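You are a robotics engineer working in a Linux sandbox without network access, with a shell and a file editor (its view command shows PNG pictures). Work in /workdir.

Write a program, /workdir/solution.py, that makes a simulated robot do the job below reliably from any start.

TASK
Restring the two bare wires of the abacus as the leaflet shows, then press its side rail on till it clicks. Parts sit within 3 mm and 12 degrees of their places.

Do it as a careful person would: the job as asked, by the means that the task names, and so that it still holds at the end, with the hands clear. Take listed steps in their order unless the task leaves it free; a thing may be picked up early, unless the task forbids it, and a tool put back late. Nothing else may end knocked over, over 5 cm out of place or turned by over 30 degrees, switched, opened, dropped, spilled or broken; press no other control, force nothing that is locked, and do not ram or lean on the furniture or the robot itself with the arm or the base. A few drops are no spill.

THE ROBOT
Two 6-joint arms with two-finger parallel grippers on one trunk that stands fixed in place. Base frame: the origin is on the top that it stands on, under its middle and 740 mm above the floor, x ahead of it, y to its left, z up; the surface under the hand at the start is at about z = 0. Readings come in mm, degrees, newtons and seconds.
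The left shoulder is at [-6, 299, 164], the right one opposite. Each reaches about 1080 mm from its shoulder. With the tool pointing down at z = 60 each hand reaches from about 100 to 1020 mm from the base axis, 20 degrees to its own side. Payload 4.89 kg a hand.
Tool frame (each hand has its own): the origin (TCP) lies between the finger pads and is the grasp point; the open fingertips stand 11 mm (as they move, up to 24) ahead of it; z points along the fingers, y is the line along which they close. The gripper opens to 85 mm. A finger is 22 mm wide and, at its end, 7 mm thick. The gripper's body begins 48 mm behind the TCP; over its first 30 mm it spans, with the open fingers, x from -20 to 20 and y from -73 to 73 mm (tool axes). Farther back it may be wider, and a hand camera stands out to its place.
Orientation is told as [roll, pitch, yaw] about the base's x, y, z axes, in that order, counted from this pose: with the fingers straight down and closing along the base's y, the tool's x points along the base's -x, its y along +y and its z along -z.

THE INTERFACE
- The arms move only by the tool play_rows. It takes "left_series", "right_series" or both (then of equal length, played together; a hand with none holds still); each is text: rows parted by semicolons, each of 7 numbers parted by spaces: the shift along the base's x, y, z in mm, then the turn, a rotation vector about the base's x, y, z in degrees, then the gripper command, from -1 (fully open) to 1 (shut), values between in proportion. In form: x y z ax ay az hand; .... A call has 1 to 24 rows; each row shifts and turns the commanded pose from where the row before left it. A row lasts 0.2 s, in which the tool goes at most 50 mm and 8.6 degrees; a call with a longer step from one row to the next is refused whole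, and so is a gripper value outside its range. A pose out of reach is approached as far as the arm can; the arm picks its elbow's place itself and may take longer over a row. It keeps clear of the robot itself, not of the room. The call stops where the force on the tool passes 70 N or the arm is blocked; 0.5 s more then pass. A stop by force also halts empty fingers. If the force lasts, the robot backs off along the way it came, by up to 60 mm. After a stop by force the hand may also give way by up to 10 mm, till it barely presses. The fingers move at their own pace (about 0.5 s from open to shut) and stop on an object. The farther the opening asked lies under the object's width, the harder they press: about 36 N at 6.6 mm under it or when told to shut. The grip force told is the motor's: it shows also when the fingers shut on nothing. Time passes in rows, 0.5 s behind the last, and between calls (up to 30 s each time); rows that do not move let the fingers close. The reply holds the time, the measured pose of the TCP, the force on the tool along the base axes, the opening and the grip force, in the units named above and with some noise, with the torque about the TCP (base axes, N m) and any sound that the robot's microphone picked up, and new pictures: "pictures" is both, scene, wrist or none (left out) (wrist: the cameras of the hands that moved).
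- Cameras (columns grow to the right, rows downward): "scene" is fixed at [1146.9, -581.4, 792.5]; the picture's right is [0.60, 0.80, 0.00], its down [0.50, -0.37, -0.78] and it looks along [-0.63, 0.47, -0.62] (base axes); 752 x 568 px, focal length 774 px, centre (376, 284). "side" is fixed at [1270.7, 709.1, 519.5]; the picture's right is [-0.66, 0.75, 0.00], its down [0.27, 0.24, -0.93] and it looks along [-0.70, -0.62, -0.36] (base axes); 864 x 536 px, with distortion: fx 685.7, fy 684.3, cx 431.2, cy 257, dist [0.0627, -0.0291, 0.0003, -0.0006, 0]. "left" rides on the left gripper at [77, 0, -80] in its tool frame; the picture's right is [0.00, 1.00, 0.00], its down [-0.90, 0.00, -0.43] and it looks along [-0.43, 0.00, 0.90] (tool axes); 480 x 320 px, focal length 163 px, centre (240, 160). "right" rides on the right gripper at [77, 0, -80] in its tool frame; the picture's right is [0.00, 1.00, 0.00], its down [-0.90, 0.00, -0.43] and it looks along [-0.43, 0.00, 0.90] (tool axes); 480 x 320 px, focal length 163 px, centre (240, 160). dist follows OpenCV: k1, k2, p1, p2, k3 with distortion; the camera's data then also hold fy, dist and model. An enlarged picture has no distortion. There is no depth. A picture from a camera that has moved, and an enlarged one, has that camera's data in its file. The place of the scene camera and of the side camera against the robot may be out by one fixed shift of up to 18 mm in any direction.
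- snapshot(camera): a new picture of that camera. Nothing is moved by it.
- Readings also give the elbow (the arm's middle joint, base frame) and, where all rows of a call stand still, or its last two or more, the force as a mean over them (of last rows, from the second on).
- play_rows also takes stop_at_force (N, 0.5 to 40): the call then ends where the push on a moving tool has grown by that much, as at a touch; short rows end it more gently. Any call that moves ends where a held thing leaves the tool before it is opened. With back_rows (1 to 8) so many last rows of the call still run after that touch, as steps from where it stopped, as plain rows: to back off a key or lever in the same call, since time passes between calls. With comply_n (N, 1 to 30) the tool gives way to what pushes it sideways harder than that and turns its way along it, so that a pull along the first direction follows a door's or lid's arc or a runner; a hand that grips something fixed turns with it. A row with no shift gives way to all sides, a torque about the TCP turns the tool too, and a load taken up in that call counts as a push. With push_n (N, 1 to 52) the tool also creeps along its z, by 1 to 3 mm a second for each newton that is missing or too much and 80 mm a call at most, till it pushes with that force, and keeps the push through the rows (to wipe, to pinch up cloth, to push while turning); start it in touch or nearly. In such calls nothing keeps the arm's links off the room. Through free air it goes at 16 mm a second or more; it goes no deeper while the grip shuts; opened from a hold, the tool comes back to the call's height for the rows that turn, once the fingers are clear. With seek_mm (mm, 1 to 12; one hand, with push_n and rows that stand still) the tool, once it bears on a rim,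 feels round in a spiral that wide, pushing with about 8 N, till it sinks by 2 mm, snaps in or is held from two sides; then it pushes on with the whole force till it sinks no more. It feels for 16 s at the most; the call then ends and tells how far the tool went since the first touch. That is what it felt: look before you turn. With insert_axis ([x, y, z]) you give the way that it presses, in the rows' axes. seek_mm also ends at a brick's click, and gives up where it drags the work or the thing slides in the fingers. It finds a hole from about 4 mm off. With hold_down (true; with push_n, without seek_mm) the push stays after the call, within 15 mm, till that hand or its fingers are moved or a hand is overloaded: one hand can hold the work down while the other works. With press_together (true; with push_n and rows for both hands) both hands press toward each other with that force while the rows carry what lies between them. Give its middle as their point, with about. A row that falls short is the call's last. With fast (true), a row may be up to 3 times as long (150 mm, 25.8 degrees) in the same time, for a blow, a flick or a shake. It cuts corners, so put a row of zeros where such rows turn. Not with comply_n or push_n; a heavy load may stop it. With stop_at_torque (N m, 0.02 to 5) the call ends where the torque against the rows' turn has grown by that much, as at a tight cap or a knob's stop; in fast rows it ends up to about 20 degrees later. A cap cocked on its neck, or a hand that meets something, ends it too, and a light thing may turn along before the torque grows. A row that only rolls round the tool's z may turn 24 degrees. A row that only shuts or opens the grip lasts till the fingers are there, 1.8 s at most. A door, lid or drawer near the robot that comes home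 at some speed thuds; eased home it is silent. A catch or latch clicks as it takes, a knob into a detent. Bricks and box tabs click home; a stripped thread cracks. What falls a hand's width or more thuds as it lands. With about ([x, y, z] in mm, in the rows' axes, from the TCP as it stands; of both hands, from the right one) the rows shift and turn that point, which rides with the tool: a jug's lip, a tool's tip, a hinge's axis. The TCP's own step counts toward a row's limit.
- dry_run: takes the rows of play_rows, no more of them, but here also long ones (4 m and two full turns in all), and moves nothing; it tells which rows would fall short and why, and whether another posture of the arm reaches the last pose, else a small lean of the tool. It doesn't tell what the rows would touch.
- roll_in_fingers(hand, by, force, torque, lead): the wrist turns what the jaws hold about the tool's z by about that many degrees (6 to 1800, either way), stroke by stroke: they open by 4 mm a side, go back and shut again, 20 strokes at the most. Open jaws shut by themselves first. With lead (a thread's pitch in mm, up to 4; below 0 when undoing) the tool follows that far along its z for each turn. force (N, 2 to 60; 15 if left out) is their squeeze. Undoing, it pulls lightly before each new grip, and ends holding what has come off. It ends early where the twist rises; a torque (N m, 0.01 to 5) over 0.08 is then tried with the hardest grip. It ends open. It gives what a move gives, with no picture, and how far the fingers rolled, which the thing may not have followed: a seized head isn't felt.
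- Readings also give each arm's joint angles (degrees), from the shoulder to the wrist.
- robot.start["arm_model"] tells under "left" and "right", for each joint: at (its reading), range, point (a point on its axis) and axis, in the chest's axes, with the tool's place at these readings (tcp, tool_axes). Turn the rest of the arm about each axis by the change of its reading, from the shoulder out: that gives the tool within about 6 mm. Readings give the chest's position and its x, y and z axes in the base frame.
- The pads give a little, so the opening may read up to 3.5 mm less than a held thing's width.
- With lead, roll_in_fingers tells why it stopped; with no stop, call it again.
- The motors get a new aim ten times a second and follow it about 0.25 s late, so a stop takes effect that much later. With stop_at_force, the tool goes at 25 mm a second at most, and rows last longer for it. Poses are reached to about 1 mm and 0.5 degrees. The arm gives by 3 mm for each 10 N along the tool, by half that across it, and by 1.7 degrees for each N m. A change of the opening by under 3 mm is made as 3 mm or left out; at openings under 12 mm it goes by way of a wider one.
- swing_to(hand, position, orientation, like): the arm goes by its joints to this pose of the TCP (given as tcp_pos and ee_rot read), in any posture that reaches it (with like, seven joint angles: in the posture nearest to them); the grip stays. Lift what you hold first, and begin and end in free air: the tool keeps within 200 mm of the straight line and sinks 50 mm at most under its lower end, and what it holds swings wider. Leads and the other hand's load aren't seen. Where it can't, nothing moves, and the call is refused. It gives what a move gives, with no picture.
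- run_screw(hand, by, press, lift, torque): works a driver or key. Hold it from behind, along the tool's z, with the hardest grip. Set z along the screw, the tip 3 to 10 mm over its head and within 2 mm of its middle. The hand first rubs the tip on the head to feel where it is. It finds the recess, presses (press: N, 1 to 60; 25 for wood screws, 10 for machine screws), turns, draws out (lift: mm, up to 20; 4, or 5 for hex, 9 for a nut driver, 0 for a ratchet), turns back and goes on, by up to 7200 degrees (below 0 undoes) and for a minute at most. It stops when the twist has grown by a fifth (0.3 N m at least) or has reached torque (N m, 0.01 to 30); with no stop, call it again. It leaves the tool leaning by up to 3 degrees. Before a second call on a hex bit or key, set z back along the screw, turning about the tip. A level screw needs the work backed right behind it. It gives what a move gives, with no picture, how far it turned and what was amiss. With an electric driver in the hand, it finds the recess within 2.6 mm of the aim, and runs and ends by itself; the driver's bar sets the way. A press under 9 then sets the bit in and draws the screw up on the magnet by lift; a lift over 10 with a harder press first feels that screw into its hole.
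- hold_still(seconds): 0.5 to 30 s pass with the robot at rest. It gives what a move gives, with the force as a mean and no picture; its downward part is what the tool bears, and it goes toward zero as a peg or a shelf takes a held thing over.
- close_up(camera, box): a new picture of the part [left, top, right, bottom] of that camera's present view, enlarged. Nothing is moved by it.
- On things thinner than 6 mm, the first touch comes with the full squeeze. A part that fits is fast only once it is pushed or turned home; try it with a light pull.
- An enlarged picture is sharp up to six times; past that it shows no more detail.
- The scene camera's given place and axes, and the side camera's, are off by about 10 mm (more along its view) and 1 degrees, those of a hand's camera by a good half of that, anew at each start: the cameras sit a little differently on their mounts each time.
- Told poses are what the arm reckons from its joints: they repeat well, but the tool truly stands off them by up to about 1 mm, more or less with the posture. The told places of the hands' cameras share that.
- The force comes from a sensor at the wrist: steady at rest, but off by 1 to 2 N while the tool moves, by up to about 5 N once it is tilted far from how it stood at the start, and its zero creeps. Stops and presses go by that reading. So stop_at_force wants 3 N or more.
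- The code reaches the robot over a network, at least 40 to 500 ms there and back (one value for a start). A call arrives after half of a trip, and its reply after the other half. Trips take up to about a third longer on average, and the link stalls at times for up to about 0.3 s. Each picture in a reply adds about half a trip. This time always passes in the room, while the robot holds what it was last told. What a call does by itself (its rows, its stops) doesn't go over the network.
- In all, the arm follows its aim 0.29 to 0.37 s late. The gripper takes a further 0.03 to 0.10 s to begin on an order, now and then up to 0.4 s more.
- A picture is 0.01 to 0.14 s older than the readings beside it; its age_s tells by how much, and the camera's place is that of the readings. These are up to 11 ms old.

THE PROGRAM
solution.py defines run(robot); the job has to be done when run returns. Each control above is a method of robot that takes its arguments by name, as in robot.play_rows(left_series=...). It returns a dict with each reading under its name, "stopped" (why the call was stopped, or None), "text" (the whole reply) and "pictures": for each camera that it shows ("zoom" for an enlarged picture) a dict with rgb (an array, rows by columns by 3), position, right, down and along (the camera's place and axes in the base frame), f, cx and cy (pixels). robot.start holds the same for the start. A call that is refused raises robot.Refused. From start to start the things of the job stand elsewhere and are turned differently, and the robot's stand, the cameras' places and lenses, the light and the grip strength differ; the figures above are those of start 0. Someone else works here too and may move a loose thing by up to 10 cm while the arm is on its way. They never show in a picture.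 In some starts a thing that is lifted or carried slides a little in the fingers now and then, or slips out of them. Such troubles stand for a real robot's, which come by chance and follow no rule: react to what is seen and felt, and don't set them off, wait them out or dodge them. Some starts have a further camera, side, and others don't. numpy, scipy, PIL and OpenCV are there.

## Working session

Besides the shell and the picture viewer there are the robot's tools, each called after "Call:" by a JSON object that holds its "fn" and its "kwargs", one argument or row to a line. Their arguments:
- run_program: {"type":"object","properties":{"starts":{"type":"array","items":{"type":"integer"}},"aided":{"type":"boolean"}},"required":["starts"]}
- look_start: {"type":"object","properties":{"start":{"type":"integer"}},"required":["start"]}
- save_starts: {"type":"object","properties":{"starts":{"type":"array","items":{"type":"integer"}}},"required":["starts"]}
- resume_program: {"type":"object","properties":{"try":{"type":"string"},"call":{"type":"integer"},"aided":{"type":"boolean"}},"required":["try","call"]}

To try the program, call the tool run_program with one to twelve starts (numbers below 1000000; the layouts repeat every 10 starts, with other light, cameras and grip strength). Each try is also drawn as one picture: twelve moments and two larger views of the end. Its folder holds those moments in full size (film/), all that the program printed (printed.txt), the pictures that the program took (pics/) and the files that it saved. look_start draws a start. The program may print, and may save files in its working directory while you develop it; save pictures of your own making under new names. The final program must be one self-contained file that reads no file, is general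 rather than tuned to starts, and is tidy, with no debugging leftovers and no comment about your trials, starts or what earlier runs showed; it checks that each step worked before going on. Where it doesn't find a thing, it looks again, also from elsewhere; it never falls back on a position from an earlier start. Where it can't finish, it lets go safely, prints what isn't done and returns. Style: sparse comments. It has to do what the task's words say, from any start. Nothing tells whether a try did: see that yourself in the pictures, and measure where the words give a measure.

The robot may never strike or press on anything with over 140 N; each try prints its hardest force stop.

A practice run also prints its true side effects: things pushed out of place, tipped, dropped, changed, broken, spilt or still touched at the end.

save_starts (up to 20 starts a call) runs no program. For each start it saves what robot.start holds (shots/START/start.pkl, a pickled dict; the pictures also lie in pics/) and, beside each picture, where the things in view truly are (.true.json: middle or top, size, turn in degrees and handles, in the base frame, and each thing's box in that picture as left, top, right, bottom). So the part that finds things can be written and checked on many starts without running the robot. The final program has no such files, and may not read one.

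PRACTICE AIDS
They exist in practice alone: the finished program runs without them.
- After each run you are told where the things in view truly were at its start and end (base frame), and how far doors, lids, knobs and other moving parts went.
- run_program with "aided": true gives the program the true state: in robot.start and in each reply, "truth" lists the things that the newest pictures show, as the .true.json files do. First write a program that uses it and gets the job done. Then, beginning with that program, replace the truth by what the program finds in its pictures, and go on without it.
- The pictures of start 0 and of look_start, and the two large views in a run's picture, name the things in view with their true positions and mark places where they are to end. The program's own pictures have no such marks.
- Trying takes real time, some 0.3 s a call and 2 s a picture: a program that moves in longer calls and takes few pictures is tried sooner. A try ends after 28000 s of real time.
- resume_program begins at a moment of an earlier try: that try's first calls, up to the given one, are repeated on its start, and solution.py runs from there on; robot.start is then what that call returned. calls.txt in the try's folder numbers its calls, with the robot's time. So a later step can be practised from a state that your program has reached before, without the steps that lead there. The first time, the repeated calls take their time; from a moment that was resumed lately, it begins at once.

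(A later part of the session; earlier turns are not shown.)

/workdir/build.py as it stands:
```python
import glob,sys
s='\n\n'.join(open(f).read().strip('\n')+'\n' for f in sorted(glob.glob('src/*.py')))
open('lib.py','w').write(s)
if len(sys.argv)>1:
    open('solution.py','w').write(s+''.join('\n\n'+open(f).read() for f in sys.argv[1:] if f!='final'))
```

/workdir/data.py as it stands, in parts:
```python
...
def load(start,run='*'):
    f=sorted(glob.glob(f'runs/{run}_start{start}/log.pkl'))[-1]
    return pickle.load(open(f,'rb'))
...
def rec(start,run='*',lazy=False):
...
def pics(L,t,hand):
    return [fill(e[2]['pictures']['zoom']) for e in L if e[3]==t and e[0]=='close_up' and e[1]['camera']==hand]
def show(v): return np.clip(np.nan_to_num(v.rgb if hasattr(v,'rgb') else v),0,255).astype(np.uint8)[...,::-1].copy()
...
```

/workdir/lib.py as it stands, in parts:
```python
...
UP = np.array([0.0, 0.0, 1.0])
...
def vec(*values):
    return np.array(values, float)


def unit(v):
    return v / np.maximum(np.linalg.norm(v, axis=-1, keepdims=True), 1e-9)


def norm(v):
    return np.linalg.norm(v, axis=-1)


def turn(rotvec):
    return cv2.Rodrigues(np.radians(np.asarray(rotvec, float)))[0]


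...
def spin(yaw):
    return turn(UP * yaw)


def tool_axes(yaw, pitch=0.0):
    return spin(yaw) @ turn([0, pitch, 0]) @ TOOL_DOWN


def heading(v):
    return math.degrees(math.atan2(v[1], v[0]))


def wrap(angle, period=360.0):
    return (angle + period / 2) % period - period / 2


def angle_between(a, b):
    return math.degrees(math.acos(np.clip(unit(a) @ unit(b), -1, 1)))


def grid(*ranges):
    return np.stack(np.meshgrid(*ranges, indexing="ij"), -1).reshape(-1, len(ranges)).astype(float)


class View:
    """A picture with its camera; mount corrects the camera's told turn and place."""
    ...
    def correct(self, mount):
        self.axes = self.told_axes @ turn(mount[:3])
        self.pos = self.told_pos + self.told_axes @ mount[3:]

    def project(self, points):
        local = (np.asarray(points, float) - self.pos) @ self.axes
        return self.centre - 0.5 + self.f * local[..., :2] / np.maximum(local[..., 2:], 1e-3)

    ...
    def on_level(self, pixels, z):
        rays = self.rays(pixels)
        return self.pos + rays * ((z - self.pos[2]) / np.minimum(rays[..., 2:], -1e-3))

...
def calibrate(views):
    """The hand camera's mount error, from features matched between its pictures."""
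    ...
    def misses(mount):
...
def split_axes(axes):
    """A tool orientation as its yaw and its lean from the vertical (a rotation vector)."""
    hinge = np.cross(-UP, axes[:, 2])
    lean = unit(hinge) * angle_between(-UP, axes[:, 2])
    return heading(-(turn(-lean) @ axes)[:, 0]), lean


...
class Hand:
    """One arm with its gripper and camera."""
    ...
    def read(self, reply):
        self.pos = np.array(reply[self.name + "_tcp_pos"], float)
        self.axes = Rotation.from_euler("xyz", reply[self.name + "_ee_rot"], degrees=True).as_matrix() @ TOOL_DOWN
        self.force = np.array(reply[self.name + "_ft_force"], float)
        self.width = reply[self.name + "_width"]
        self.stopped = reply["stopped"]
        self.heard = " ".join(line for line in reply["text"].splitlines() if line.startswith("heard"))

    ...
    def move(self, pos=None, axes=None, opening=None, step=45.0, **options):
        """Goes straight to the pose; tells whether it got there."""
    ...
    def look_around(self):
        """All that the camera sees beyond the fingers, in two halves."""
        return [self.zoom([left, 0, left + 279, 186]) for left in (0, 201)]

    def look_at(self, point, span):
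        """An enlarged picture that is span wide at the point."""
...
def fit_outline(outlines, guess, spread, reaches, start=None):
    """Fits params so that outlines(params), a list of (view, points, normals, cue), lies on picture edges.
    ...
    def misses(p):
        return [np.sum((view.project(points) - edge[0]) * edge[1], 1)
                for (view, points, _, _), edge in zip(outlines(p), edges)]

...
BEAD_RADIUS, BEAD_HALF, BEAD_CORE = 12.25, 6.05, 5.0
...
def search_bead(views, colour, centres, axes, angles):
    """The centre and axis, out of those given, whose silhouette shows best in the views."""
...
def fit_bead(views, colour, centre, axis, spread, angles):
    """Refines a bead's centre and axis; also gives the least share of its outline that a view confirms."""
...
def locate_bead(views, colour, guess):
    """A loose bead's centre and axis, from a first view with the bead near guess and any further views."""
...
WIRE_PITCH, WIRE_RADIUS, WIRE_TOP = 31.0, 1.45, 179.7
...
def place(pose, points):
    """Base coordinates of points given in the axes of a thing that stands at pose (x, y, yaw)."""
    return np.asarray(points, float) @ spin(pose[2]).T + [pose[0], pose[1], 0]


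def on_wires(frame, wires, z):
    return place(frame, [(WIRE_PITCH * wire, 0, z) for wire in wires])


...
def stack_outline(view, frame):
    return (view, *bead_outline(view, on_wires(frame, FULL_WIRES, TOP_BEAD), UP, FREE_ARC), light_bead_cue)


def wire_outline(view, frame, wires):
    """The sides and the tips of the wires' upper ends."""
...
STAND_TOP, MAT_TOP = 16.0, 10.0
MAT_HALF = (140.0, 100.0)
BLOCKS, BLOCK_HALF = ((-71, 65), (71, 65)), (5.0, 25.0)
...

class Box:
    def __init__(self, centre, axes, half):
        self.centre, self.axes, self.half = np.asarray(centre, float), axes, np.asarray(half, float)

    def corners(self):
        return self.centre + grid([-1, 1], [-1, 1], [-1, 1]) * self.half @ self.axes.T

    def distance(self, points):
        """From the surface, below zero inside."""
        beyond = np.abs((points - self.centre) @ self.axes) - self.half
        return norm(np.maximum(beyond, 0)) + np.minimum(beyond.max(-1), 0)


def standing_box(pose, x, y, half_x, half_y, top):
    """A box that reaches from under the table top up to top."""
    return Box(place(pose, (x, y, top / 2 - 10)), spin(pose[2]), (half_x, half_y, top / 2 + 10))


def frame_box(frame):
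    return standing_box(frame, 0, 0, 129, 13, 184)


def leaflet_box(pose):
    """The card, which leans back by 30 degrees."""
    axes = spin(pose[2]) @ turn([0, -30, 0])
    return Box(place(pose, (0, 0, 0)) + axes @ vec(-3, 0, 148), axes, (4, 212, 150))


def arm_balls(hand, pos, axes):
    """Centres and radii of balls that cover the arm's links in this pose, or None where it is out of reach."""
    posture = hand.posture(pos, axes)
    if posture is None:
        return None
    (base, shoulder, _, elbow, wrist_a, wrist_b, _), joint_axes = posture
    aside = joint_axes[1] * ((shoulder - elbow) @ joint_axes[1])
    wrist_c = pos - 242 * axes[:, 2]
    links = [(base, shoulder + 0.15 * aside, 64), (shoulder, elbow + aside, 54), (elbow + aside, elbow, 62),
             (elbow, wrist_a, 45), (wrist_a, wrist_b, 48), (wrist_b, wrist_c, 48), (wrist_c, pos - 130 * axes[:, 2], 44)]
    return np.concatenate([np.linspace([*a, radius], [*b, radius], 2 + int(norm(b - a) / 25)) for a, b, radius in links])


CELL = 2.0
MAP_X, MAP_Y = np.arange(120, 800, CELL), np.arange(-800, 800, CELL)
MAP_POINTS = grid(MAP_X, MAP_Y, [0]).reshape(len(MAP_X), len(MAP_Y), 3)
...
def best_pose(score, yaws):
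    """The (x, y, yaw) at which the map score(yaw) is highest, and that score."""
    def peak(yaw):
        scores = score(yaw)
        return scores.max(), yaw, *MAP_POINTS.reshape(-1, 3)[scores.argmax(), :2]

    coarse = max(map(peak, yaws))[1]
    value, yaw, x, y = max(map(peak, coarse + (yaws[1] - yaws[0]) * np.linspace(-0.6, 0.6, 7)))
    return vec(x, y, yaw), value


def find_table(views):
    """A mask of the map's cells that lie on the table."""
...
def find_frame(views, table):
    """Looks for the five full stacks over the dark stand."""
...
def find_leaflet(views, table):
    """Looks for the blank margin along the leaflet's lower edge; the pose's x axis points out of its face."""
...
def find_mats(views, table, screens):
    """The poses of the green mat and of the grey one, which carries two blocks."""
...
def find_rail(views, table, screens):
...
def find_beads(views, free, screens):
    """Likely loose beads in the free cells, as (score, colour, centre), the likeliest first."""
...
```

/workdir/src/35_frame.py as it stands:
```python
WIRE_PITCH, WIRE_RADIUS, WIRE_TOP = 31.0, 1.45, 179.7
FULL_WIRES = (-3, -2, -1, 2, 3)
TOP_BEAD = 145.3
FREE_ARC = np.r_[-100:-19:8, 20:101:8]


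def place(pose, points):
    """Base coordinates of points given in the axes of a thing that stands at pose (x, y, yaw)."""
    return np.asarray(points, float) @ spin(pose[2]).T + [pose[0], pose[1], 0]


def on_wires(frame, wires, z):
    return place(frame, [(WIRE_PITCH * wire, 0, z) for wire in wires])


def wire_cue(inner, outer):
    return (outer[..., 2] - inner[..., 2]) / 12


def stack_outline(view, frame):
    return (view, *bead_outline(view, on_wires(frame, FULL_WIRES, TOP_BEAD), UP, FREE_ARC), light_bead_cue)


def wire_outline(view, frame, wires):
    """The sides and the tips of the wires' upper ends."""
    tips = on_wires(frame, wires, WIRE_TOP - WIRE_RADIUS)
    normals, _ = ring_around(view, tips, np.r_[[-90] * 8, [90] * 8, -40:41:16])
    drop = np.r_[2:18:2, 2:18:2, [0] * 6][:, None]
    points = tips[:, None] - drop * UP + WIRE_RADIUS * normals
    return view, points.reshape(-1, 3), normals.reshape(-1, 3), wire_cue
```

View /workdir/v/a.png

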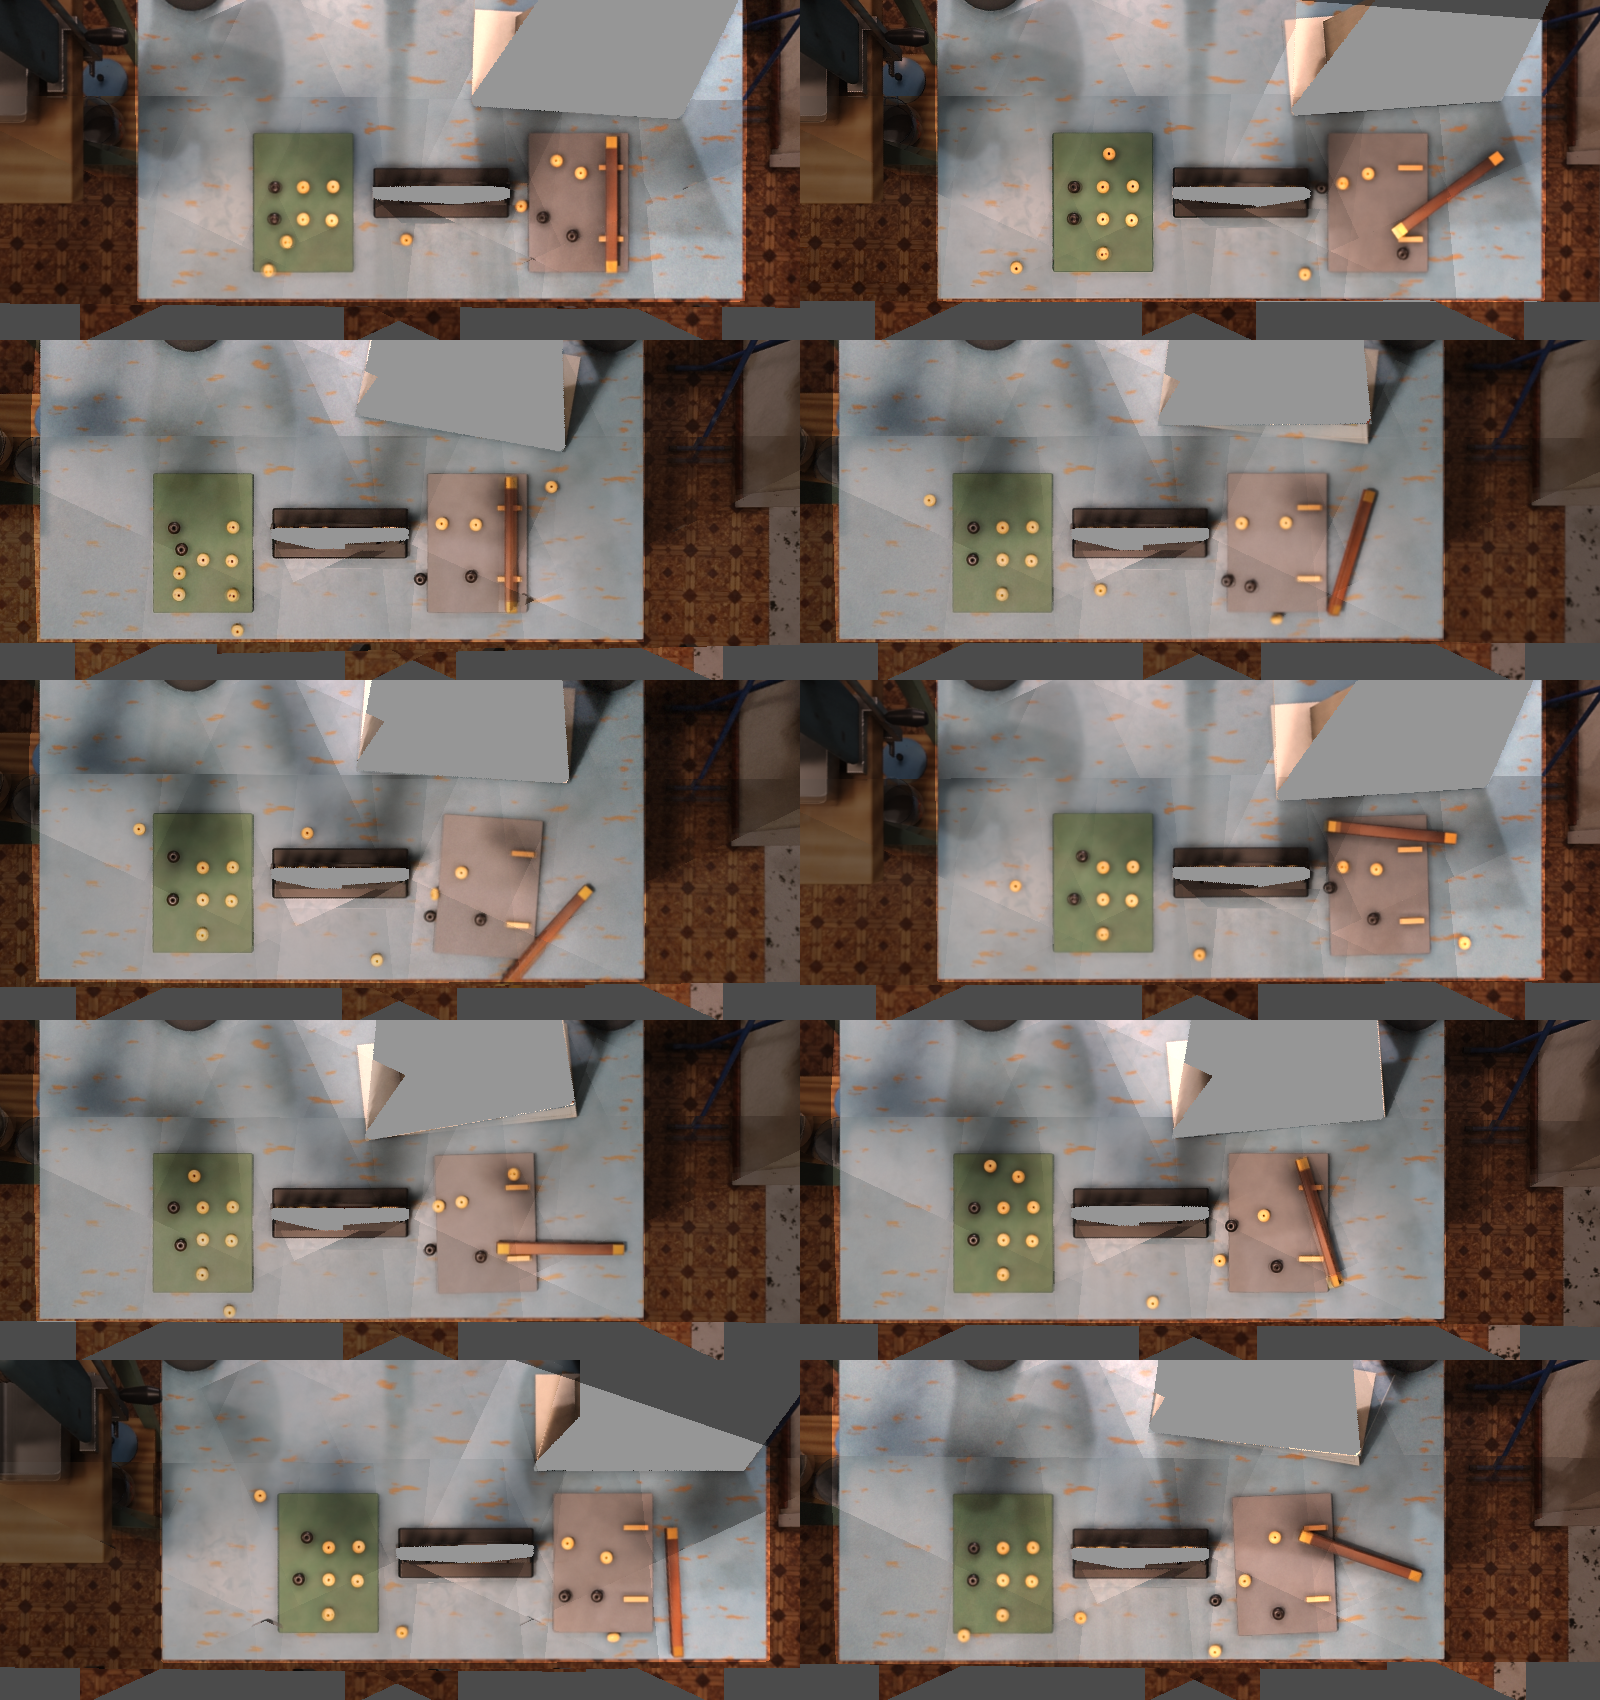

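```bash
cd /workdir && python3 - <<'E'
s=open('src/35_frame.py').read()
s=s.replace('''at pose (x, y, yaw)."""
    return np.asarray(points, float) @ spin(pose[2]).T + [pose[0], pose[1], 0]''','''at pose (x, y, z, yaw)."""
    return np.asarray(points, float) @ spin(pose[3]).T + pose[:3]''')
open('src/35_frame.py','w').write(s)
s=open('src/40_map.py').read()
s=s.replace('"""The (x, y, yaw) at which','"""The pose at which').replace("return vec(x, y, yaw), value","return vec(x, y, 0, yaw), value")
open('src/40_map.py','w').write(s)
s=open('src/36_solids.py').read()
a=s.index('class Box'); b=s.index('def arm_balls')
s=s[:a]+'''class Box:
    """An obstacle, swollen by radius, from which the gripper should keep the margin."""

    def __init__(self, centre, axes, half, margin, radius=0.0):
        self.centre, self.axes, self.half = np.asarray(centre, float), axes, np.asarray(half, float)
        self.margin, self.radius = margin, radius

    def corners(self):
        return self.centre + grid([-1, 1], [-1, 1], [-1, 1]) * self.half @ self.axes.T

    def distance(self, points, stretch=1.0):
        """From the surface, below zero inside; heights count stretch times."""
        beyond = (np.abs((points - self.centre) @ self.axes) - self.half) * [1, 1, stretch]
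        return norm(np.maximum(beyond, 0)) + np.minimum(beyond.max(-1), 0) - self.radius

    def cost(self, points):
        # Heights are known better than places, so they need only a third of the margin.
        return 25 * max(0, 1 - self.distance(points, 1 if self.radius else 3).min() / self.margin) ** 2


def standing_box(pose, x, y, half_x, half_y, top, margin):
    """A box that reaches from under the table top up to top."""
    return Box(place(pose, (x, y, top / 2 - 10)), spin(pose[3]), (half_x, half_y, top / 2 + 10), margin)


def frame_box(frame):
    return standing_box(frame, 0, 0, 129, 13, 184, 10)


def leaflet_box(pose):
    """The card, which leans back by 30 degrees."""
    axes = spin(pose[3]) @ turn([0, -30, 0])
    return Box(pose[:3] + axes @ vec(-3, 0, 148), axes, (4, 212, 150), 25)


def finger_tip(opening):
    """How far the fingertips stand ahead of the TCP."""
    return 57 * math.sqrt(1 - (opening / 114 - 0.098) ** 2) - 32.66


def gripper_points(opening, tip):
    """Points that fill the gripper and its camera, in the tool's axes."""
    side = opening / 2
    parts = [((-11, side, tip - 20), (11, side + 7.5, tip), 4.5),
             ((-11, side, tip - 38), (11, side + 13, tip - 20), 9),
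             ((-19.5, side, tip - 60), (19.5, side + 31, tip - 38), 13),
             ((-20, 0, -92), (20, 68, tip - 60), 15),
             ((-40, 0, -165), (40, 35, -78), 22),
             ((38, 0, -112), (97, 18, -68), 18),
             ((-60, 0, -135), (-38, 16, -95), 22)]
    points = np.concatenate([grid(*[np.linspace(a, b, 1 + math.ceil((b - a) / step)) for a, b in zip(low, high)])
                             for low, high, step in parts])
    return np.concatenate([points, points * [1, -1, 1]])


'''+s[b:]
open('src/36_solids.py','w').write(s)
E
cat > src/50_plan.py <<'E'
HOVER = 230.0
PARKING = {"left": vec(380, 300, 500), "right": vec(420, -480, 450)}
BEAD_OPENING = 33.0
BEAD_TIP = finger_tip(2 * BEAD_RADIUS)
BEAD_LEVELS = BEAD_HALF + vec(0, MAT_TOP, STAND_TOP)


def at_height(pos, z):
    return vec(pos[0], pos[1], z)


class Bead:
    """A loose bead; its axis is UP itself where it lies flat."""

    def __init__(self, colour, centre, doubt):
        self.colour, self.centre, self.axis, self.doubt = colour, centre, UP, doubt

    def box(self):
        return Box(self.centre, np.eye(3), (0, 0, 0), 4, BEAD_RADIUS)


class Scene:
    """What stands on the table, as a survey shows it."""

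    def __init__(self, views):
        table = find_table(views)
        self.frame, self.frame_score = find_frame(views, table)
        screens = [frame_box(self.frame), leaflet_box(find_leaflet(views, table)[0])]
        (green, _), (grey, _) = find_mats(views, table, screens)
        self.rail, self.rail_score = find_rail(views, table, screens)
        self.rail_box = standing_box(self.rail, 0, 0, 131, 12, 33, 5)
        ends = MAP_Y[table.any(0)][[0, -1]] + [-200, 200]
        self.tall = screens + [standing_box(np.zeros(4), 450, y, 400, 200, 300, 50) for y in ends]
        self.table = standing_box(np.zeros(4), 0, 0, 2000, 2000, 0, 3.5)
        stand = standing_box(self.frame, 0, 0, 135, 51, STAND_TOP, 3.5)
        blocks = [standing_box(grey, *block, *BLOCK_HALF, 18, 5) for block in BLOCKS]
        self.low = [stand] + blocks + [standing_box(mat, 0, 0, *MAT_HALF, MAT_TOP, 3.5) for mat in (green, grey)]
        self.room = CELL * ndimage.distance_transform_edt(table)
        free = (self.room > 8) & (MAP_POINTS[..., 0] > 220)
        for box, gap in [(stand, 4), (self.rail_box, 1)] + [(block, 1) for block in blocks]:
            free &= box.distance(MAP_POINTS) > gap
        self.beads = [Bead(colour, centre, 60 * max(0, 0.7 - score))
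                      for score, colour, centre in find_beads(views, free, screens) if score > 0.25]

    def obstacles(self, but=None):
        beads = [bead.box() for bead in self.beads if bead is not but and bead.doubt < 12]
        return self.tall + self.low + beads + [self.rail_box] * (but is not self.rail_box)


def threading_axes(frame, axis):
    """The tool's axes that stand a held bead upright, with the fingers closing along the frame."""
    axes = tool_axes(wrap(frame[3] - 90, 180))
    axis = axes @ axis * np.sign((axes @ axis)[2])
    return turn(unit(np.cross(axis, UP)) * angle_between(axis, UP)) @ axes


class Planner:
    """Chooses among tool poses by how clear of the scene they keep the gripper and the arm."""

    def __init__(self, scene, hands):
        self.scene = scene
        self.parked = {hand: arm_balls(other, PARKING[other.name], tool_axes(0))
                       for hand, other in zip(hands, hands[::-1])}
        self.known = {}

    def arm_cost(self, hand, pos, axes):
        key = hand, *np.round(pos / 15), *np.round(axes.ravel(), 2)
        if key not in self.known:
            balls, other = arm_balls(hand, pos, axes), self.parked[hand]
            self.known[key] = math.inf
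            if balls is not None:
                gap = min((box.distance(balls[:, :3]) - balls[:, 3]).min() for box in self.scene.tall[1:])
                apart = (norm(balls[:, None, :3] - other[:, :3]) - balls[:, 3:] - other[:, 3]).min()
                self.known[key] = 0.25 * max(0, 12 - gap) + max(0, 60 - apart) + norm(pos - hand.base) / 300
        return self.known[key]

    def best(self, options, hands, gripper):
        """Of options (cost, thing, pos, axes, later poses), the cheapest as (hand, thing, pos, axes), or None.

        hands maps each hand that may be used to its extra cost.
        """
        least, choice, obstacles = math.inf, None, {}
        for cost, thing, pos, axes, later in sorted(options, key=lambda option: option[0]):
            if cost + 1 >= least:
                break
            if thing not in obstacles:
                obstacles[thing] = [self.scene.table] + self.scene.obstacles(thing)
            points = gripper @ axes.T + pos
            cost += sum(box.cost(points) for box in obstacles[thing] if box.distance(pos) < 130)
            for hand, extra in hands.items():
                if cost + extra + 1 < least:
                    poses = [(pos, axes), (at_height(pos, HOVER), axes), *later]
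                    total = cost + extra + max(self.arm_cost(hand, *pose) for pose in poses)
                    if total < least:
                        least, choice = total, (hand, thing, pos, axes)
        return choice

    def bead_grasp(self, beads, hands, present=None):
        """The best way to take one of the beads by its rim; the present tool axes are preferred."""
        options, wire = [], on_wires(self.scene.frame, [0.5], HOVER - 25)[0]
        for bead in beads:
            for yaw, pitch in grid(np.arange(0, 360, 10) + heading(bead.axis), np.arange(-28, 29, 7)):
                axes = tool_axes(wrap(yaw), pitch)
                axis = bead.axis @ axes
                if abs(axis[1]) > 0.2 or abs(wrap(yaw)) > 172:
                    continue
                slant = math.degrees(math.acos(min(abs(axis[2]), 1)))
                cost = bead.doubt + abs(wrap(yaw)) / 100 + 0.12 * abs(pitch) + 10 * abs(axis[1]) + 0.3 * max(0, slant - 40)
                cost += 1.5 * (present is not None and not np.allclose(axes, present, atol=0.02))
                upright = threading_axes(self.scene.frame, axis)
                later = [(wire, upright), (at_height((wire + bead.centre) / 2, HOVER), upright)] * (bead.axis is UP)
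                for ahead, depth in itertools.product((0, -3, 3, -6, 6), (4.7, 3.7, 2.7)):
                    pos = bead.centre - axes @ vec(ahead, 0, BEAD_TIP - depth)
                    options.append((cost + ahead ** 2 / 12 + 2.5 * (4.7 - depth), bead, pos, axes, later))
        return self.best(options, hands, gripper_points(BEAD_OPENING, BEAD_TIP))

    def free_spot(self, hand, offset, pitch, z):
        """A pose that puts the point at offset in the tool at height z, over an empty part of the table."""
        spots = MAP_POINTS[::8, ::8][self.scene.room[::8, ::8] > 70]
        room = np.min([box.distance(spots) for box in self.scene.obstacles()], 0)
        options = []
        for spot, yaw in itertools.product(spots[(room > 40) & (spots[:, 0] > 400)], range(-150, 151, 30)):
            axes = tool_axes(yaw, pitch)
            cost = norm(spot - hand.pos) / 100 + abs(yaw) / 100
            options.append((cost, None, at_height(spot, z) - axes @ offset, axes, []))
        return self.best(options, {hand: 0}, gripper_points(BEAD_OPENING + 20, BEAD_TIP - 10))
E
cat > src/60_job.py <<'E'
PATTERN = {0: ["light"] * 4 + ["dark"] * 2 + ["light"] * 4, 1: ["light", "dark", "dark", "light"]}
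SURVEY = ((530, 60, 0, 0), (430, 60, -25, 25), (430, 290, 25, 25), (530, 290, 0, 0))
GAUGE = ((0, 0, 290, 0, 0), (10, 10, 240, 55, 0), (10, -10, 240, -55, 0), (-10, 0, 240, 0, -20), (0, 0, 230, 0, 0))


class Setback(Exception):
    """A step did not work out; the job looks at the table anew and tries again."""


class Job:
    def __init__(self, robot):
        self.robot = robot
        self.hands = [Hand(robot, name) for name in ("left", "right")]
        self.hand = self.hands[1]
        self.scene = self.planner = None
        self.frames = {}
        self.calibrated = set()
        self.misses = []
        self.surveys = 0

    def go(self, pos, axes=None, opening=None):
        if not self.hand.move(pos, axes, opening):
            raise Setback("the arm did not get there: %s" % self.hand.stopped)

    def rise(self):
        if self.hand.aim_pos[2] < HOVER - 1:
            self.hand.move(at_height(self.hand.aim_pos, HOVER))

    def approach(self, pos, axes, opening=None):
        """Comes down on the pose from above, unless the hand is there already."""
        hand = self.hand
        if norm((pos - hand.aim_pos)[:2]) > 10 or not np.allclose(axes, hand.aim_axes, atol=0.02):
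            self.rise()
            self.go(at_height(pos, max(HOVER, pos[2])), axes, opening)
        if norm(pos - hand.aim_pos) > 0.5:
            self.go(pos, axes, opening)

    def settle(self, pos):
        """Brings the measured place of the tool to pos."""
        hand = self.hand
        for _ in range(5):
            hand.move(hand.aim_pos + pos - hand.pos)
            if norm((pos - hand.pos) * [0.6, 1, 0.2]) < 0.35:
                break

    def park(self):
        self.rise()
        self.hand.move(PARKING[self.hand.name], tool_axes(0))

    def use(self, hand):
        if hand is not self.hand:
            self.park()
            self.hand = hand

    def hand_costs(self):
        return {hand: 0.0 if hand is self.hand else 1.0 for hand in self.hands}

    def survey(self):
        self.robot.tag = "survey"
        views, shift = [], vec(-15, 25, 10) * (self.surveys % 3)
        self.surveys += 1
        for hand in sorted(self.hands, key=lambda hand: hand is not self.hand):
            self.use(hand)
            self.rise()
            side, own = np.sign(hand.base[1]), []
            for x, y, yaw, pitch in SURVEY:
                hand.move((vec(x, y, 330) + shift) * [1, side, 1], tool_axes(side * yaw, pitch))
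                own += hand.look_around()
            if hand not in self.calibrated:
                hand.mount, matches = calibrate(own)
                if matches > 100:
                    self.calibrated.add(hand)
            views += own
        scene = Scene(views)
        print("survey", scene.frame, round(scene.frame_score, 2), scene.rail, round(scene.rail_score, 2), [(b.colour[0], *b.centre[:2].astype(int).tolist(), round(float(b.doubt))) for b in scene.beads if b.doubt < 20])  # DEBUG
        if scene.frame_score < 0.3:
            raise Setback("the abacus is not to be seen")
        for bead in scene.beads:
            bead.doubt += sum(15 for spot in self.misses if norm((spot - bead.centre)[:2]) < 15)
        self.scene, self.planner = scene, Planner(scene, self.hands)
        self.frames = {hand: frame for hand, frame in self.frames.items() if norm(frame - scene.frame) < 8}

    def gauge_frame(self):
        """Measures the frame's pose as the present hand reckons it, and refines that hand's camera mount."""
        hand, frame, views = self.hand, self.scene.frame, []
        if hand in self.frames:
            return
        self.robot.tag = "gauge"
        self.rise()
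        middle, yaw = on_wires(frame, [0.5], 0)[0], wrap(frame[3] - 90, 180)
        for *offset, turned, pitch in GAUGE:
            self.go(middle + spin(yaw) @ offset, tool_axes(yaw + turned, pitch))
            views.append(hand.look_at(at_height(middle, 160), 140))

        def outlines(p):
            for view in views:
                view.correct(p[:6])
            return [stack_outline(view, p[6:]) for view in views]

        p, shares = fit_outline(outlines, [*hand.mount, *frame], [0.3] * 3 + [1.5] * 3 + [5, 5, 2, 3], (14, 8, 4, 2, 2))
        print("gauge", hand.name, (p[:6] - hand.mount).round(2), p[6:].round(2), shares.round(2))  # DEBUG
        if shares.mean() < 0.5:
            raise Setback("the abacus is not where it was")
        hand.mount, self.frames[hand] = p[:6], p[6:]

    def sight_bead(self, bead, views):
        """Takes a further picture of the bead and updates its pose."""
        views.append(self.hand.look_at(bead.centre, 80))
        centre, axis, share = locate_bead(views, bead.colour, bead.centre)
        print("  sight", bead.colour, centre.round(1), "tilt %.0f share %.2f" % (angle_between(axis * np.sign(axis[2]), UP), share))  # DEBUG
        if share < 0.4:
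            raise Setback("a bead is not where it was")
        level = BEAD_LEVELS[np.abs(BEAD_LEVELS - centre[2]).argmin()]
        if abs(axis[2]) > 0.9 and (len(views) == 1 or abs(level - centre[2]) < 3.5):
            centre = views[-1].on_level(views[-1].project(centre), level)
            centre, axis = fit_bead(views[-1:], bead.colour, centre, UP, (2, 2, 0.1, 1, 1), np.arange(0, 360, 5))[0], UP
        bead.centre, bead.axis = centre, axis

    def grip(self, pos, width):
        """Lowers the open fingers to pos and shuts them on a thing of this width."""
        hand = self.hand
        if not hand.move(hand.aim_pos + pos - hand.pos, step=3, stop_at_force=4):
            if hand.pos[2] > pos[2] + 3:
                raise Setback("a finger met something")
            hand.move(hand.pos + 1.2 * UP)
        hand.move(opening=width - 9)
        print("  grip", (hand.pos - pos).round(1), hand.width, hand.force)  # DEBUG
        if not width - 3.5 < hand.width < width + 2.5:
            hand.move(opening=width + 9)
            raise Setback("the grip missed")

    def pick_bead(self, colour):
        """Takes the handiest bead of this colour; gives it with its centre and axis in the tool's axes."""
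        choice = self.planner.bead_grasp([b for b in self.scene.beads if b.colour == colour], self.hand_costs())
        if choice is None:
            raise Setback("no %s bead is within reach" % colour)
        hand, bead, pos, axes = choice
        self.use(hand)
        self.gauge_frame()
        self.robot.tag = "pick"
        self.misses.append(bead.centre)
        views = []
        for above in (HOVER - pos[2], 45):
            self.approach(pos + above * UP, axes, BEAD_OPENING)
            self.sight_bead(bead, views)
            choice = self.planner.bead_grasp([bead], {hand: 0}, axes)
            if choice is None:
                raise Setback("a bead is out of reach")
            pos, axes = choice[2:]
        print("  plan", hand.name, split_axes(axes)[0], split_axes(axes)[1].round(), ((bead.centre - pos) @ axes).round(1))  # DEBUG
        self.approach(pos + 45 * UP, axes)
        self.grip(pos, 2 * BEAD_RADIUS)
        centre, axis = (bead.centre - hand.pos) @ hand.axes * [1, 0, 1], bead.axis @ hand.axes
        self.misses.pop()
        self.scene.beads.remove(bead)
        self.go(at_height(hand.aim_pos, HOVER))
        return bead, centre, axis

    def lay_down(self, bead, centre, axis):
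        """Sets the held bead down flat on an empty part of the table."""
        hand = self.hand
        self.robot.tag = "lay"
        pitch = np.clip(math.degrees(math.atan(axis[0] / axis[2])), -35, 35)
        choice = self.planner.free_spot(hand, centre, pitch, BEAD_HALF)
        if choice is None:
            raise Setback("there is no room to set a bead down")
        pos, axes = choice[2:]
        self.approach(pos + 16 * UP, axes)
        hand.move(pos - UP, step=1.5, stop_at_force=3)
        print("  lay", pitch, (axes @ axis).round(2), hand.pos.round(1), hand.pos[2] - pos[2])  # DEBUG
        hand.move(hand.pos + UP)
        hand.move(opening=BEAD_OPENING + 6)
        self.scene.beads.append(Bead(bead.colour, pos + axes @ centre, 0))
        self.rise()

    def sight_wires(self, wire):
        """Updates the frame's pose from a picture of the stacks and the wires' tips."""
        hand, frame = self.hand, self.frames[self.hand]
        view = hand.look_at(on_wires(frame, [wire], WIRE_TOP - 8)[0], 130)
        frame, shares = fit_outline(lambda p: [stack_outline(view, p), wire_outline(view, p, range(wire - 1, wire + 2))],
                                    frame, (2, 2, 0.05, 0.3), (8, 4, 2, 2))
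        print("  wires", (frame - self.frames[hand]).round(2), shares.round(2))  # DEBUG
        if shares[0] > 0.4:
            self.frames[hand] = frame
        return shares[0] > 0.4

    def sight_held_bead(self, colour, centre, axis):
        """The held bead's centre and axis in the tool's axes, and how well they show."""
        hand = self.hand
        guess = hand.pos + hand.axes @ centre
        view, angles = hand.look_at(guess, 60), np.arange(0, 360, 5)
        shifts = grid(np.arange(-9, 9.1, 0.6), [-0.6, 0, 0.6], [0]) @ hand.axes.T
        found = search_bead([view], colour, guess + shifts, [hand.axes @ axis], angles)
        found, tilted, share = fit_bead([view], colour, *found, (2, 2, 0.5, 2, 2), angles)
        print("  held", ((found - guess) @ hand.axes).round(2), (tilted @ hand.axes - axis).round(2), round(share, 2), hand.width)  # DEBUG
        return (found - hand.pos) @ hand.axes, tilted @ hand.axes, share

    def thread(self, bead, centre, axis, wire):
        """Lowers the held bead over the wire's tip; tells whether the wire went through."""
        hand = self.hand
        self.robot.tag = "thread"
        frame = self.frames[hand]
        axes = threading_axes(frame, axis)
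        side = np.sign((hand.pos - frame[:3]) @ spin(frame[3])[:, 1])
        self.go(place(frame, (WIRE_PITCH * wire, 70 * side, HOVER)), axes)
        for nudge in (0, 0, 1.5, -1.5):
            self.go(on_wires(self.frames[hand], [wire], WIRE_TOP + 24)[0] - axes @ centre)
            if not self.sight_wires(wire):
                return False
            seen, _, share = self.sight_held_bead(bead.colour, centre, axis)
            if share < 0.3:
                return False
            centre = seen
            start = place(self.frames[hand], (WIRE_PITCH * wire, nudge, WIRE_TOP + 10)) - hand.axes @ centre
            self.settle(start)
            print("  settled", (hand.pos - start).round(2))  # DEBUG
            arrived = hand.move(hand.aim_pos - 20 * UP, step=1.25, stop_at_force=6)
            print("  insert", arrived, (hand.pos - start).round(2), hand.force, hand.width)  # DEBUG
            if arrived:
                return True
            hand.move(hand.aim_pos + 10 * UP)
        return False

    def count_beads(self, wire):
        frame, hand = self.frames[self.hand], self.hand
        self.robot.tag = "count"
        self.rise()
        middle, yaw = on_wires(frame, [wire], 0)[0], wrap(frame[3] - 90, 180)
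        self.go(middle + spin(yaw) @ vec(-80, 0, 215), tool_axes(yaw, -15), 50)
        hand.look_at(at_height(middle, 105), 200)

    def string_bead(self, wire, level):
        while True:
            bead, centre, axis = self.pick_bead(PATTERN[wire][level])
            if bead.axis is UP:
                break
            self.lay_down(bead, centre, axis)
        if not self.thread(bead, centre, axis, wire):
            self.lay_down(bead, centre, axis)
            raise Setback("a bead did not go on its wire")
        self.hand.move(opening=BEAD_OPENING - 1)
        print("  released", self.hand.heard)  # DEBUG
        self.count_beads(wire)

    def persist(self, step, *arguments):
        for _ in range(3):
            try:
                if self.scene is None:
                    self.survey()
                return step(*arguments)
            except Setback as setback:
                print("Trying again:", setback)
                self.scene = None
        raise Setback("gave up")


def run(robot):
    job = Job(robot)
    try:
        for wire, colours in PATTERN.items():
            for level in range(len(colours)):
                print("BEAD", wire, level)  # DEBUG
                job.persist(job.string_bead, wire, level)
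    except Setback as setback:
        print(setback)
    job.park()
E
python3 build.py && cat > t_plan.py <<'E'
from data import *
from lib import *
import time,sys
M=pickle.load(open('mounts2.pkl','rb'))
class R: pass
for s in map(int,sys.argv[1:]):
    L=rec(s,'009'); T=L[0][2]['truth']
    r=R(); r.start=L[0][2]
    H=[Hand(r,n) for n in ('left','right')]
    vs=[View(p,M[s,h][0]) for h in ('left','right') for p in pics(L,'survey',h)]
    sc=Scene(vs); P=Planner(sc,H)
    print(s,'park',[round(min((sc.tall[1].distance(b[:,:3])-b[:,3]))) for b in P.parked.values()],'survey',[round(min((sc.tall[1].distance(b[:,:3])-b[:,3]))) for b in [arm_balls(H[0],vec(x,y,330),tool_axes(a,p)) for x,y,a,p in SURVEY]],
      'gauge',[[round(min((sc.tall[1].distance(b[:,:3])-b[:,3]))) for b in [arm_balls(h,on_wires(sc.frame,[.5],0)[0]+[x,y,z],tool_axes(a,p)) for x,y,z,a,p in GAUGE]] for h in H])
    cur=H[1]
    for c in PATTERN[0]+PATTERN[1]:
        t=time.time()
        h,b,pos,axes=P.bead_grasp([b for b in sc.beads if b.colour==c],{h:float(h is not cur) for h in H}); cur=h
        y,l=split_axes(axes); pts=gripper_points(33,BEAD_TIP)@axes.T+pos
        sc.beads.remove(b)
        print('   ',c[0],b.centre,round(float(b.doubt)),h.name[0],'yaw %.0f pitch %.0f'%(y,(l@spin(y))[1]),(b.centre-pos)@axes,'clear %.1f'%sum(o.cost(pts) for o in sc.obstacles()+[sc.table]),'arm %.1f %.1f'%(P.arm_cost(h,pos,axes),P.arm_cost(h,at_height(pos,HOVER),axes)),'%.1fs'%(time.time()-t))
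E
python3 t_plan.py 30 31 33 38
```

```text
30 park [377, 78] survey [93, 93, 59, 70] gauge [[93, 93, 93, 93, 93], [324, 307, 310, 227, 294]]
    l [ 492.   -134.     16.05] 0 r yaw -0 pitch 0 [ 0.    0.   19.25] clear 0.0 arm 1.8 1.7 3.9s
    l [ 494.   -194.     16.05] 0 r yaw -0 pitch 0 [ 0.    0.   19.25] clear 0.0 arm 1.7 1.6 1.3s
    l [ 602.   -228.     16.05] 0 r yaw -0 pitch 0 [ 0.    0.   19.25] clear 0.0 arm 2.0 1.9 1.2s
    l [ 558.   -136.     16.05] 0 r yaw -0 pitch 0 [ 0.    0.   19.25] clear 0.0 arm 2.0 1.9 0.9s
    d [ 556.   -252.     16.05] 0 r yaw -0 pitch 0 [ 0.    0.   19.25] clear 0.0 arm 1.8 1.8 1.4s
    d [ 494.   -250.     16.05] 0 r yaw -0 pitch 0 [ 0.    0.   19.25] clear 0.0 arm 1.6 1.6 0.3s
    l [ 656.   -264.     16.05] 0 r yaw -0 pitch 0 [ 0.    0.   19.25] clear 0.0 arm 2.1 2.1 0.8s
    l [ 556.   -194.     16.05] 0 r yaw -0 pitch 0 [ 0.    0.   19.25] clear 0.0 arm 1.9 1.8 0.7s
    l [442.   314.    16.05] 0 r yaw -0 pitch 0 [ 0.    0.   19.25] clear 0.0 arm 2.8 2.8 1.5s
    l [466.   362.    16.05] 0 l yaw -0 pitch 0 [ 0.    0.   19.25] clear 0.0 arm 1.4 1.4 0.8s
    l [600.    12.     6.05] 0 l yaw 60 pitch 0 [ 0.    0.   19.25] clear 0.0 arm 2.3 2.3 0.9s
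    d [554.   286.    16.05] 0 l yaw -0 pitch 0 [ 0.    0.   19.25] clear 0.0 arm 1.8 1.7 0.4s
    d [590.   344.    16.05] 0 l yaw -0 pitch 0 [ 0.    0.   19.25] clear 0.0 arm 1.8 1.8 0.2s
    l [532.   242.     6.05] 0 l yaw -80 pitch -21 [ 6.    0.   20.25] clear 2.4 arm 1.7 1.7 2.7s
31 park [404, 80] survey [80, 80, 63, 74] gauge [[80, 80, 80, 80, 80], [311, 293, 298, 226, 282]]
    l [ 492.   -136.     16.05] 0 r yaw -0 pitch 0 [ 0.    0.   19.25] clear 0.0 arm 1.8 1.7 4.5s
    l [ 428.   -182.     16.05] 0 r yaw -0 pitch 0 [ 0.    0.   19.25] clear 0.0 arm 1.5 1.5 1.2s
    l [ 492.   -194.     16.05] 0 r yaw -0 pitch 0 [ 0.    0.   19.25] clear 0.0 arm 1.7 1.6 1.0s
    l [ 624.   -196.     16.05] 0 r yaw -0 pitch 0 [ 0.    0.   19.25] clear 0.0 arm 2.1 2.0 0.9s
    d [ 494.   -252.     16.05] 0 r yaw -0 pitch 0 [ 0.    0.   19.25] clear 0.0 arm 1.6 1.6 1.3s
    d [ 556.   -254.     16.05] 0 r yaw -0 pitch 0 [ 0.    0.   19.25] clear 0.0 arm 1.8 1.8 0.3s
    l [ 558.   -138.     16.05] 0 r yaw -0 pitch 0 [ 0.    0.   19.25] clear 0.0 arm 2.0 1.9 0.7s
    l [ 556.   -194.     16.05] 0 r yaw -0 pitch 0 [ 0.    0.   19.25] clear 0.0 arm 1.9 1.8 0.6s
    l [466.   336.    16.05] 0 l yaw -0 pitch 0 [ 0.    0.   19.25] clear 0.0 arm 1.4 1.4 1.8s
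    l [486.   286.    16.05] 0 l yaw -20 pitch 0 [ 0.    0.   19.25] clear 0.0 arm 1.5 1.5 0.6s
    l [670.   210.     6.05] 0 l yaw -0 pitch 0 [ 0.    0.   19.25] clear 0.0 arm 2.2 2.2 0.5s
    d [624.   404.    16.05] 0 l yaw -0 pitch 0 [ 0.    0.   19.25] clear 0.0 arm 5.5 1.9 1.3s
    d [ 652.   -366.      6.05] 23 r yaw -20 pitch 0 [ 0.    0.   19.25] clear 0.0 arm 4.1 2.0 3.3s
    l [ 656.   -368.      6.05] 0 r yaw -0 pitch 0 [ 0.    0.   19.25] clear 0.0 arm 4.5 2.0 1.0s
33 park [141, 31] survey [50, 51, 4, 15] gauge [[55, 51, 50, 65, 53], [177, 173, 173, 190, 175]]
    l [ 494.   -396.     16.05] 0 r yaw -0 pitch 0 [ 0.    0.   19.25] clear 0.0 arm 1.5 1.5 2.1s
    l [ 494.   -338.     16.05] 0 r yaw -0 pitch 0 [ 0.    0.   19.25] clear 0.0 arm 1.5 1.5 0.6s
    l [ 440.   -542.      6.05] 0 r yaw -0 pitch 0 [ 0.    0.   19.25] clear 0.0 arm 1.4 1.3 0.6s
    l [ 556.   -396.     16.05] 0 r yaw -0 pitch 0 [ 0.    0.   19.25] clear 0.0 arm 1.7 1.7 0.5s
    d [ 494.   -454.     16.05] 0 r yaw -0 pitch 0 [ 0.    0.   19.25] clear 0.0 arm 1.5 1.5 0.8s
    d [598.    56.    16.05] 0 r yaw -0 pitch 0 [ 0.    0.   19.25] clear 0.0 arm 2.4 2.4 0.7s
    l [ 560.   -340.     16.05] 0 r yaw -0 pitch 0 [ 0.    0.   19.25] clear 0.0 arm 1.7 1.7 0.5s
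    l [ 626.   -398.     16.05] 0 r yaw -0 pitch 0 [ 0.    0.   19.25] clear 0.0 arm 1.9 1.9 0.4s
    l [ 620.   -200.      6.05] 0 r yaw 40 pitch 0 [ 0.    0.   19.25] clear 0.0 arm 2.1 2.0 0.9s
    l [484.   170.    16.05] 0 r yaw -0 pitch 0 [ 0.    0.   19.25] clear 0.0 arm 2.5 2.4 0.4s
    l [486.    84.    16.05] 0 r yaw -20 pitch 0 [ 0.    0.   19.25] clear 0.0 arm 2.2 2.2 0.5s
    d [610.   100.    16.05] 1 r yaw -0 pitch 0 [ 0.    0.   19.25] clear 0.0 arm 2.6 2.5 1.2s
    d [478.    28.    16.05] 15 r yaw -90 pitch -28 [-3.   -0.   19.25] clear 0.0 arm 2.1 2.1 7.4s
    l [682.   152.     6.05] 0 r yaw -0 pitch 0 [ 0.    0.   19.25] clear 0.0 arm 2.9 2.8 0.2s
38 park [498, 80] survey [86, 86, 60, 71] gauge [[86, 86, 86, 86, 86], [332, 313, 320, 262, 304]]
    l [514.   412.    16.05] 0 l yaw -0 pitch 0 [ 0.    0.   19.25] clear 0.0 arm 2.0 1.5 6.5s
    l [486.   336.    16.05] 0 l yaw -20 pitch 0 [ 0.    0.   19.25] clear 0.1 arm 1.5 1.5 0.9s
    l [560.   -86.    16.05] 0 l yaw -0 pitch 0 [ 0.    0.   19.25] clear 0.0 arm 2.4 2.4 1.6s
    l [ 494.   -144.     16.05] 0 l yaw -0 pitch 0 [ 0.    0.   19.25] clear 0.0 arm 2.4 2.4 0.8s
    d [590.   330.    16.05] 0 l yaw -0 pitch 0 [ 0.    0.   19.25] clear 0.0 arm 1.8 1.8 1.0s
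    d [ 474.   -186.     16.05] 0 l yaw -0 pitch 0 [ 0.    0.   19.25] clear 0.0 arm 2.5 2.5 1.3s
    l [666.     2.     6.05] 0 l yaw -0 pitch 0 [ 0.    0.   19.25] clear 0.0 arm 2.5 2.5 0.9s
    l [ 558.   -144.     16.05] 0 l yaw -0 pitch 0 [ 0.    0.   19.25] clear 0.0 arm 2.5 2.5 0.7s
    l [ 390.   -280.      6.05] 0 l yaw -0 pitch 0 [ 0.    0.   19.25] clear 0.0 arm 2.6 2.6 0.6s
    l [ 626.   -144.     16.05] 0 l yaw -0 pitch 0 [ 0.    0.   19.25] clear 0.0 arm 2.7 2.7 0.5s
    l [676.   426.     6.05] 0 l yaw -0 pitch 0 [ 3.    0.   19.25] clear 0.0 arm 10.2 3.5 5.2s
    d [ 556.   -202.     16.05] 0 l yaw -0 pitch 0 [ 0.    0.   19.25] clear 0.0 arm 2.7 2.7 0.6s
    d [590.   392.    16.05] 0 l yaw -0 pitch 0 [ 0.    0.   19.25] clear 0.0 arm 4.0 1.8 0.8s
    l [376.   -10.     6.05] 23 l yaw -0 pitch 0 [ 0.    0.   19.25] clear 0.0 arm 1.8 1.8 2.5s
```

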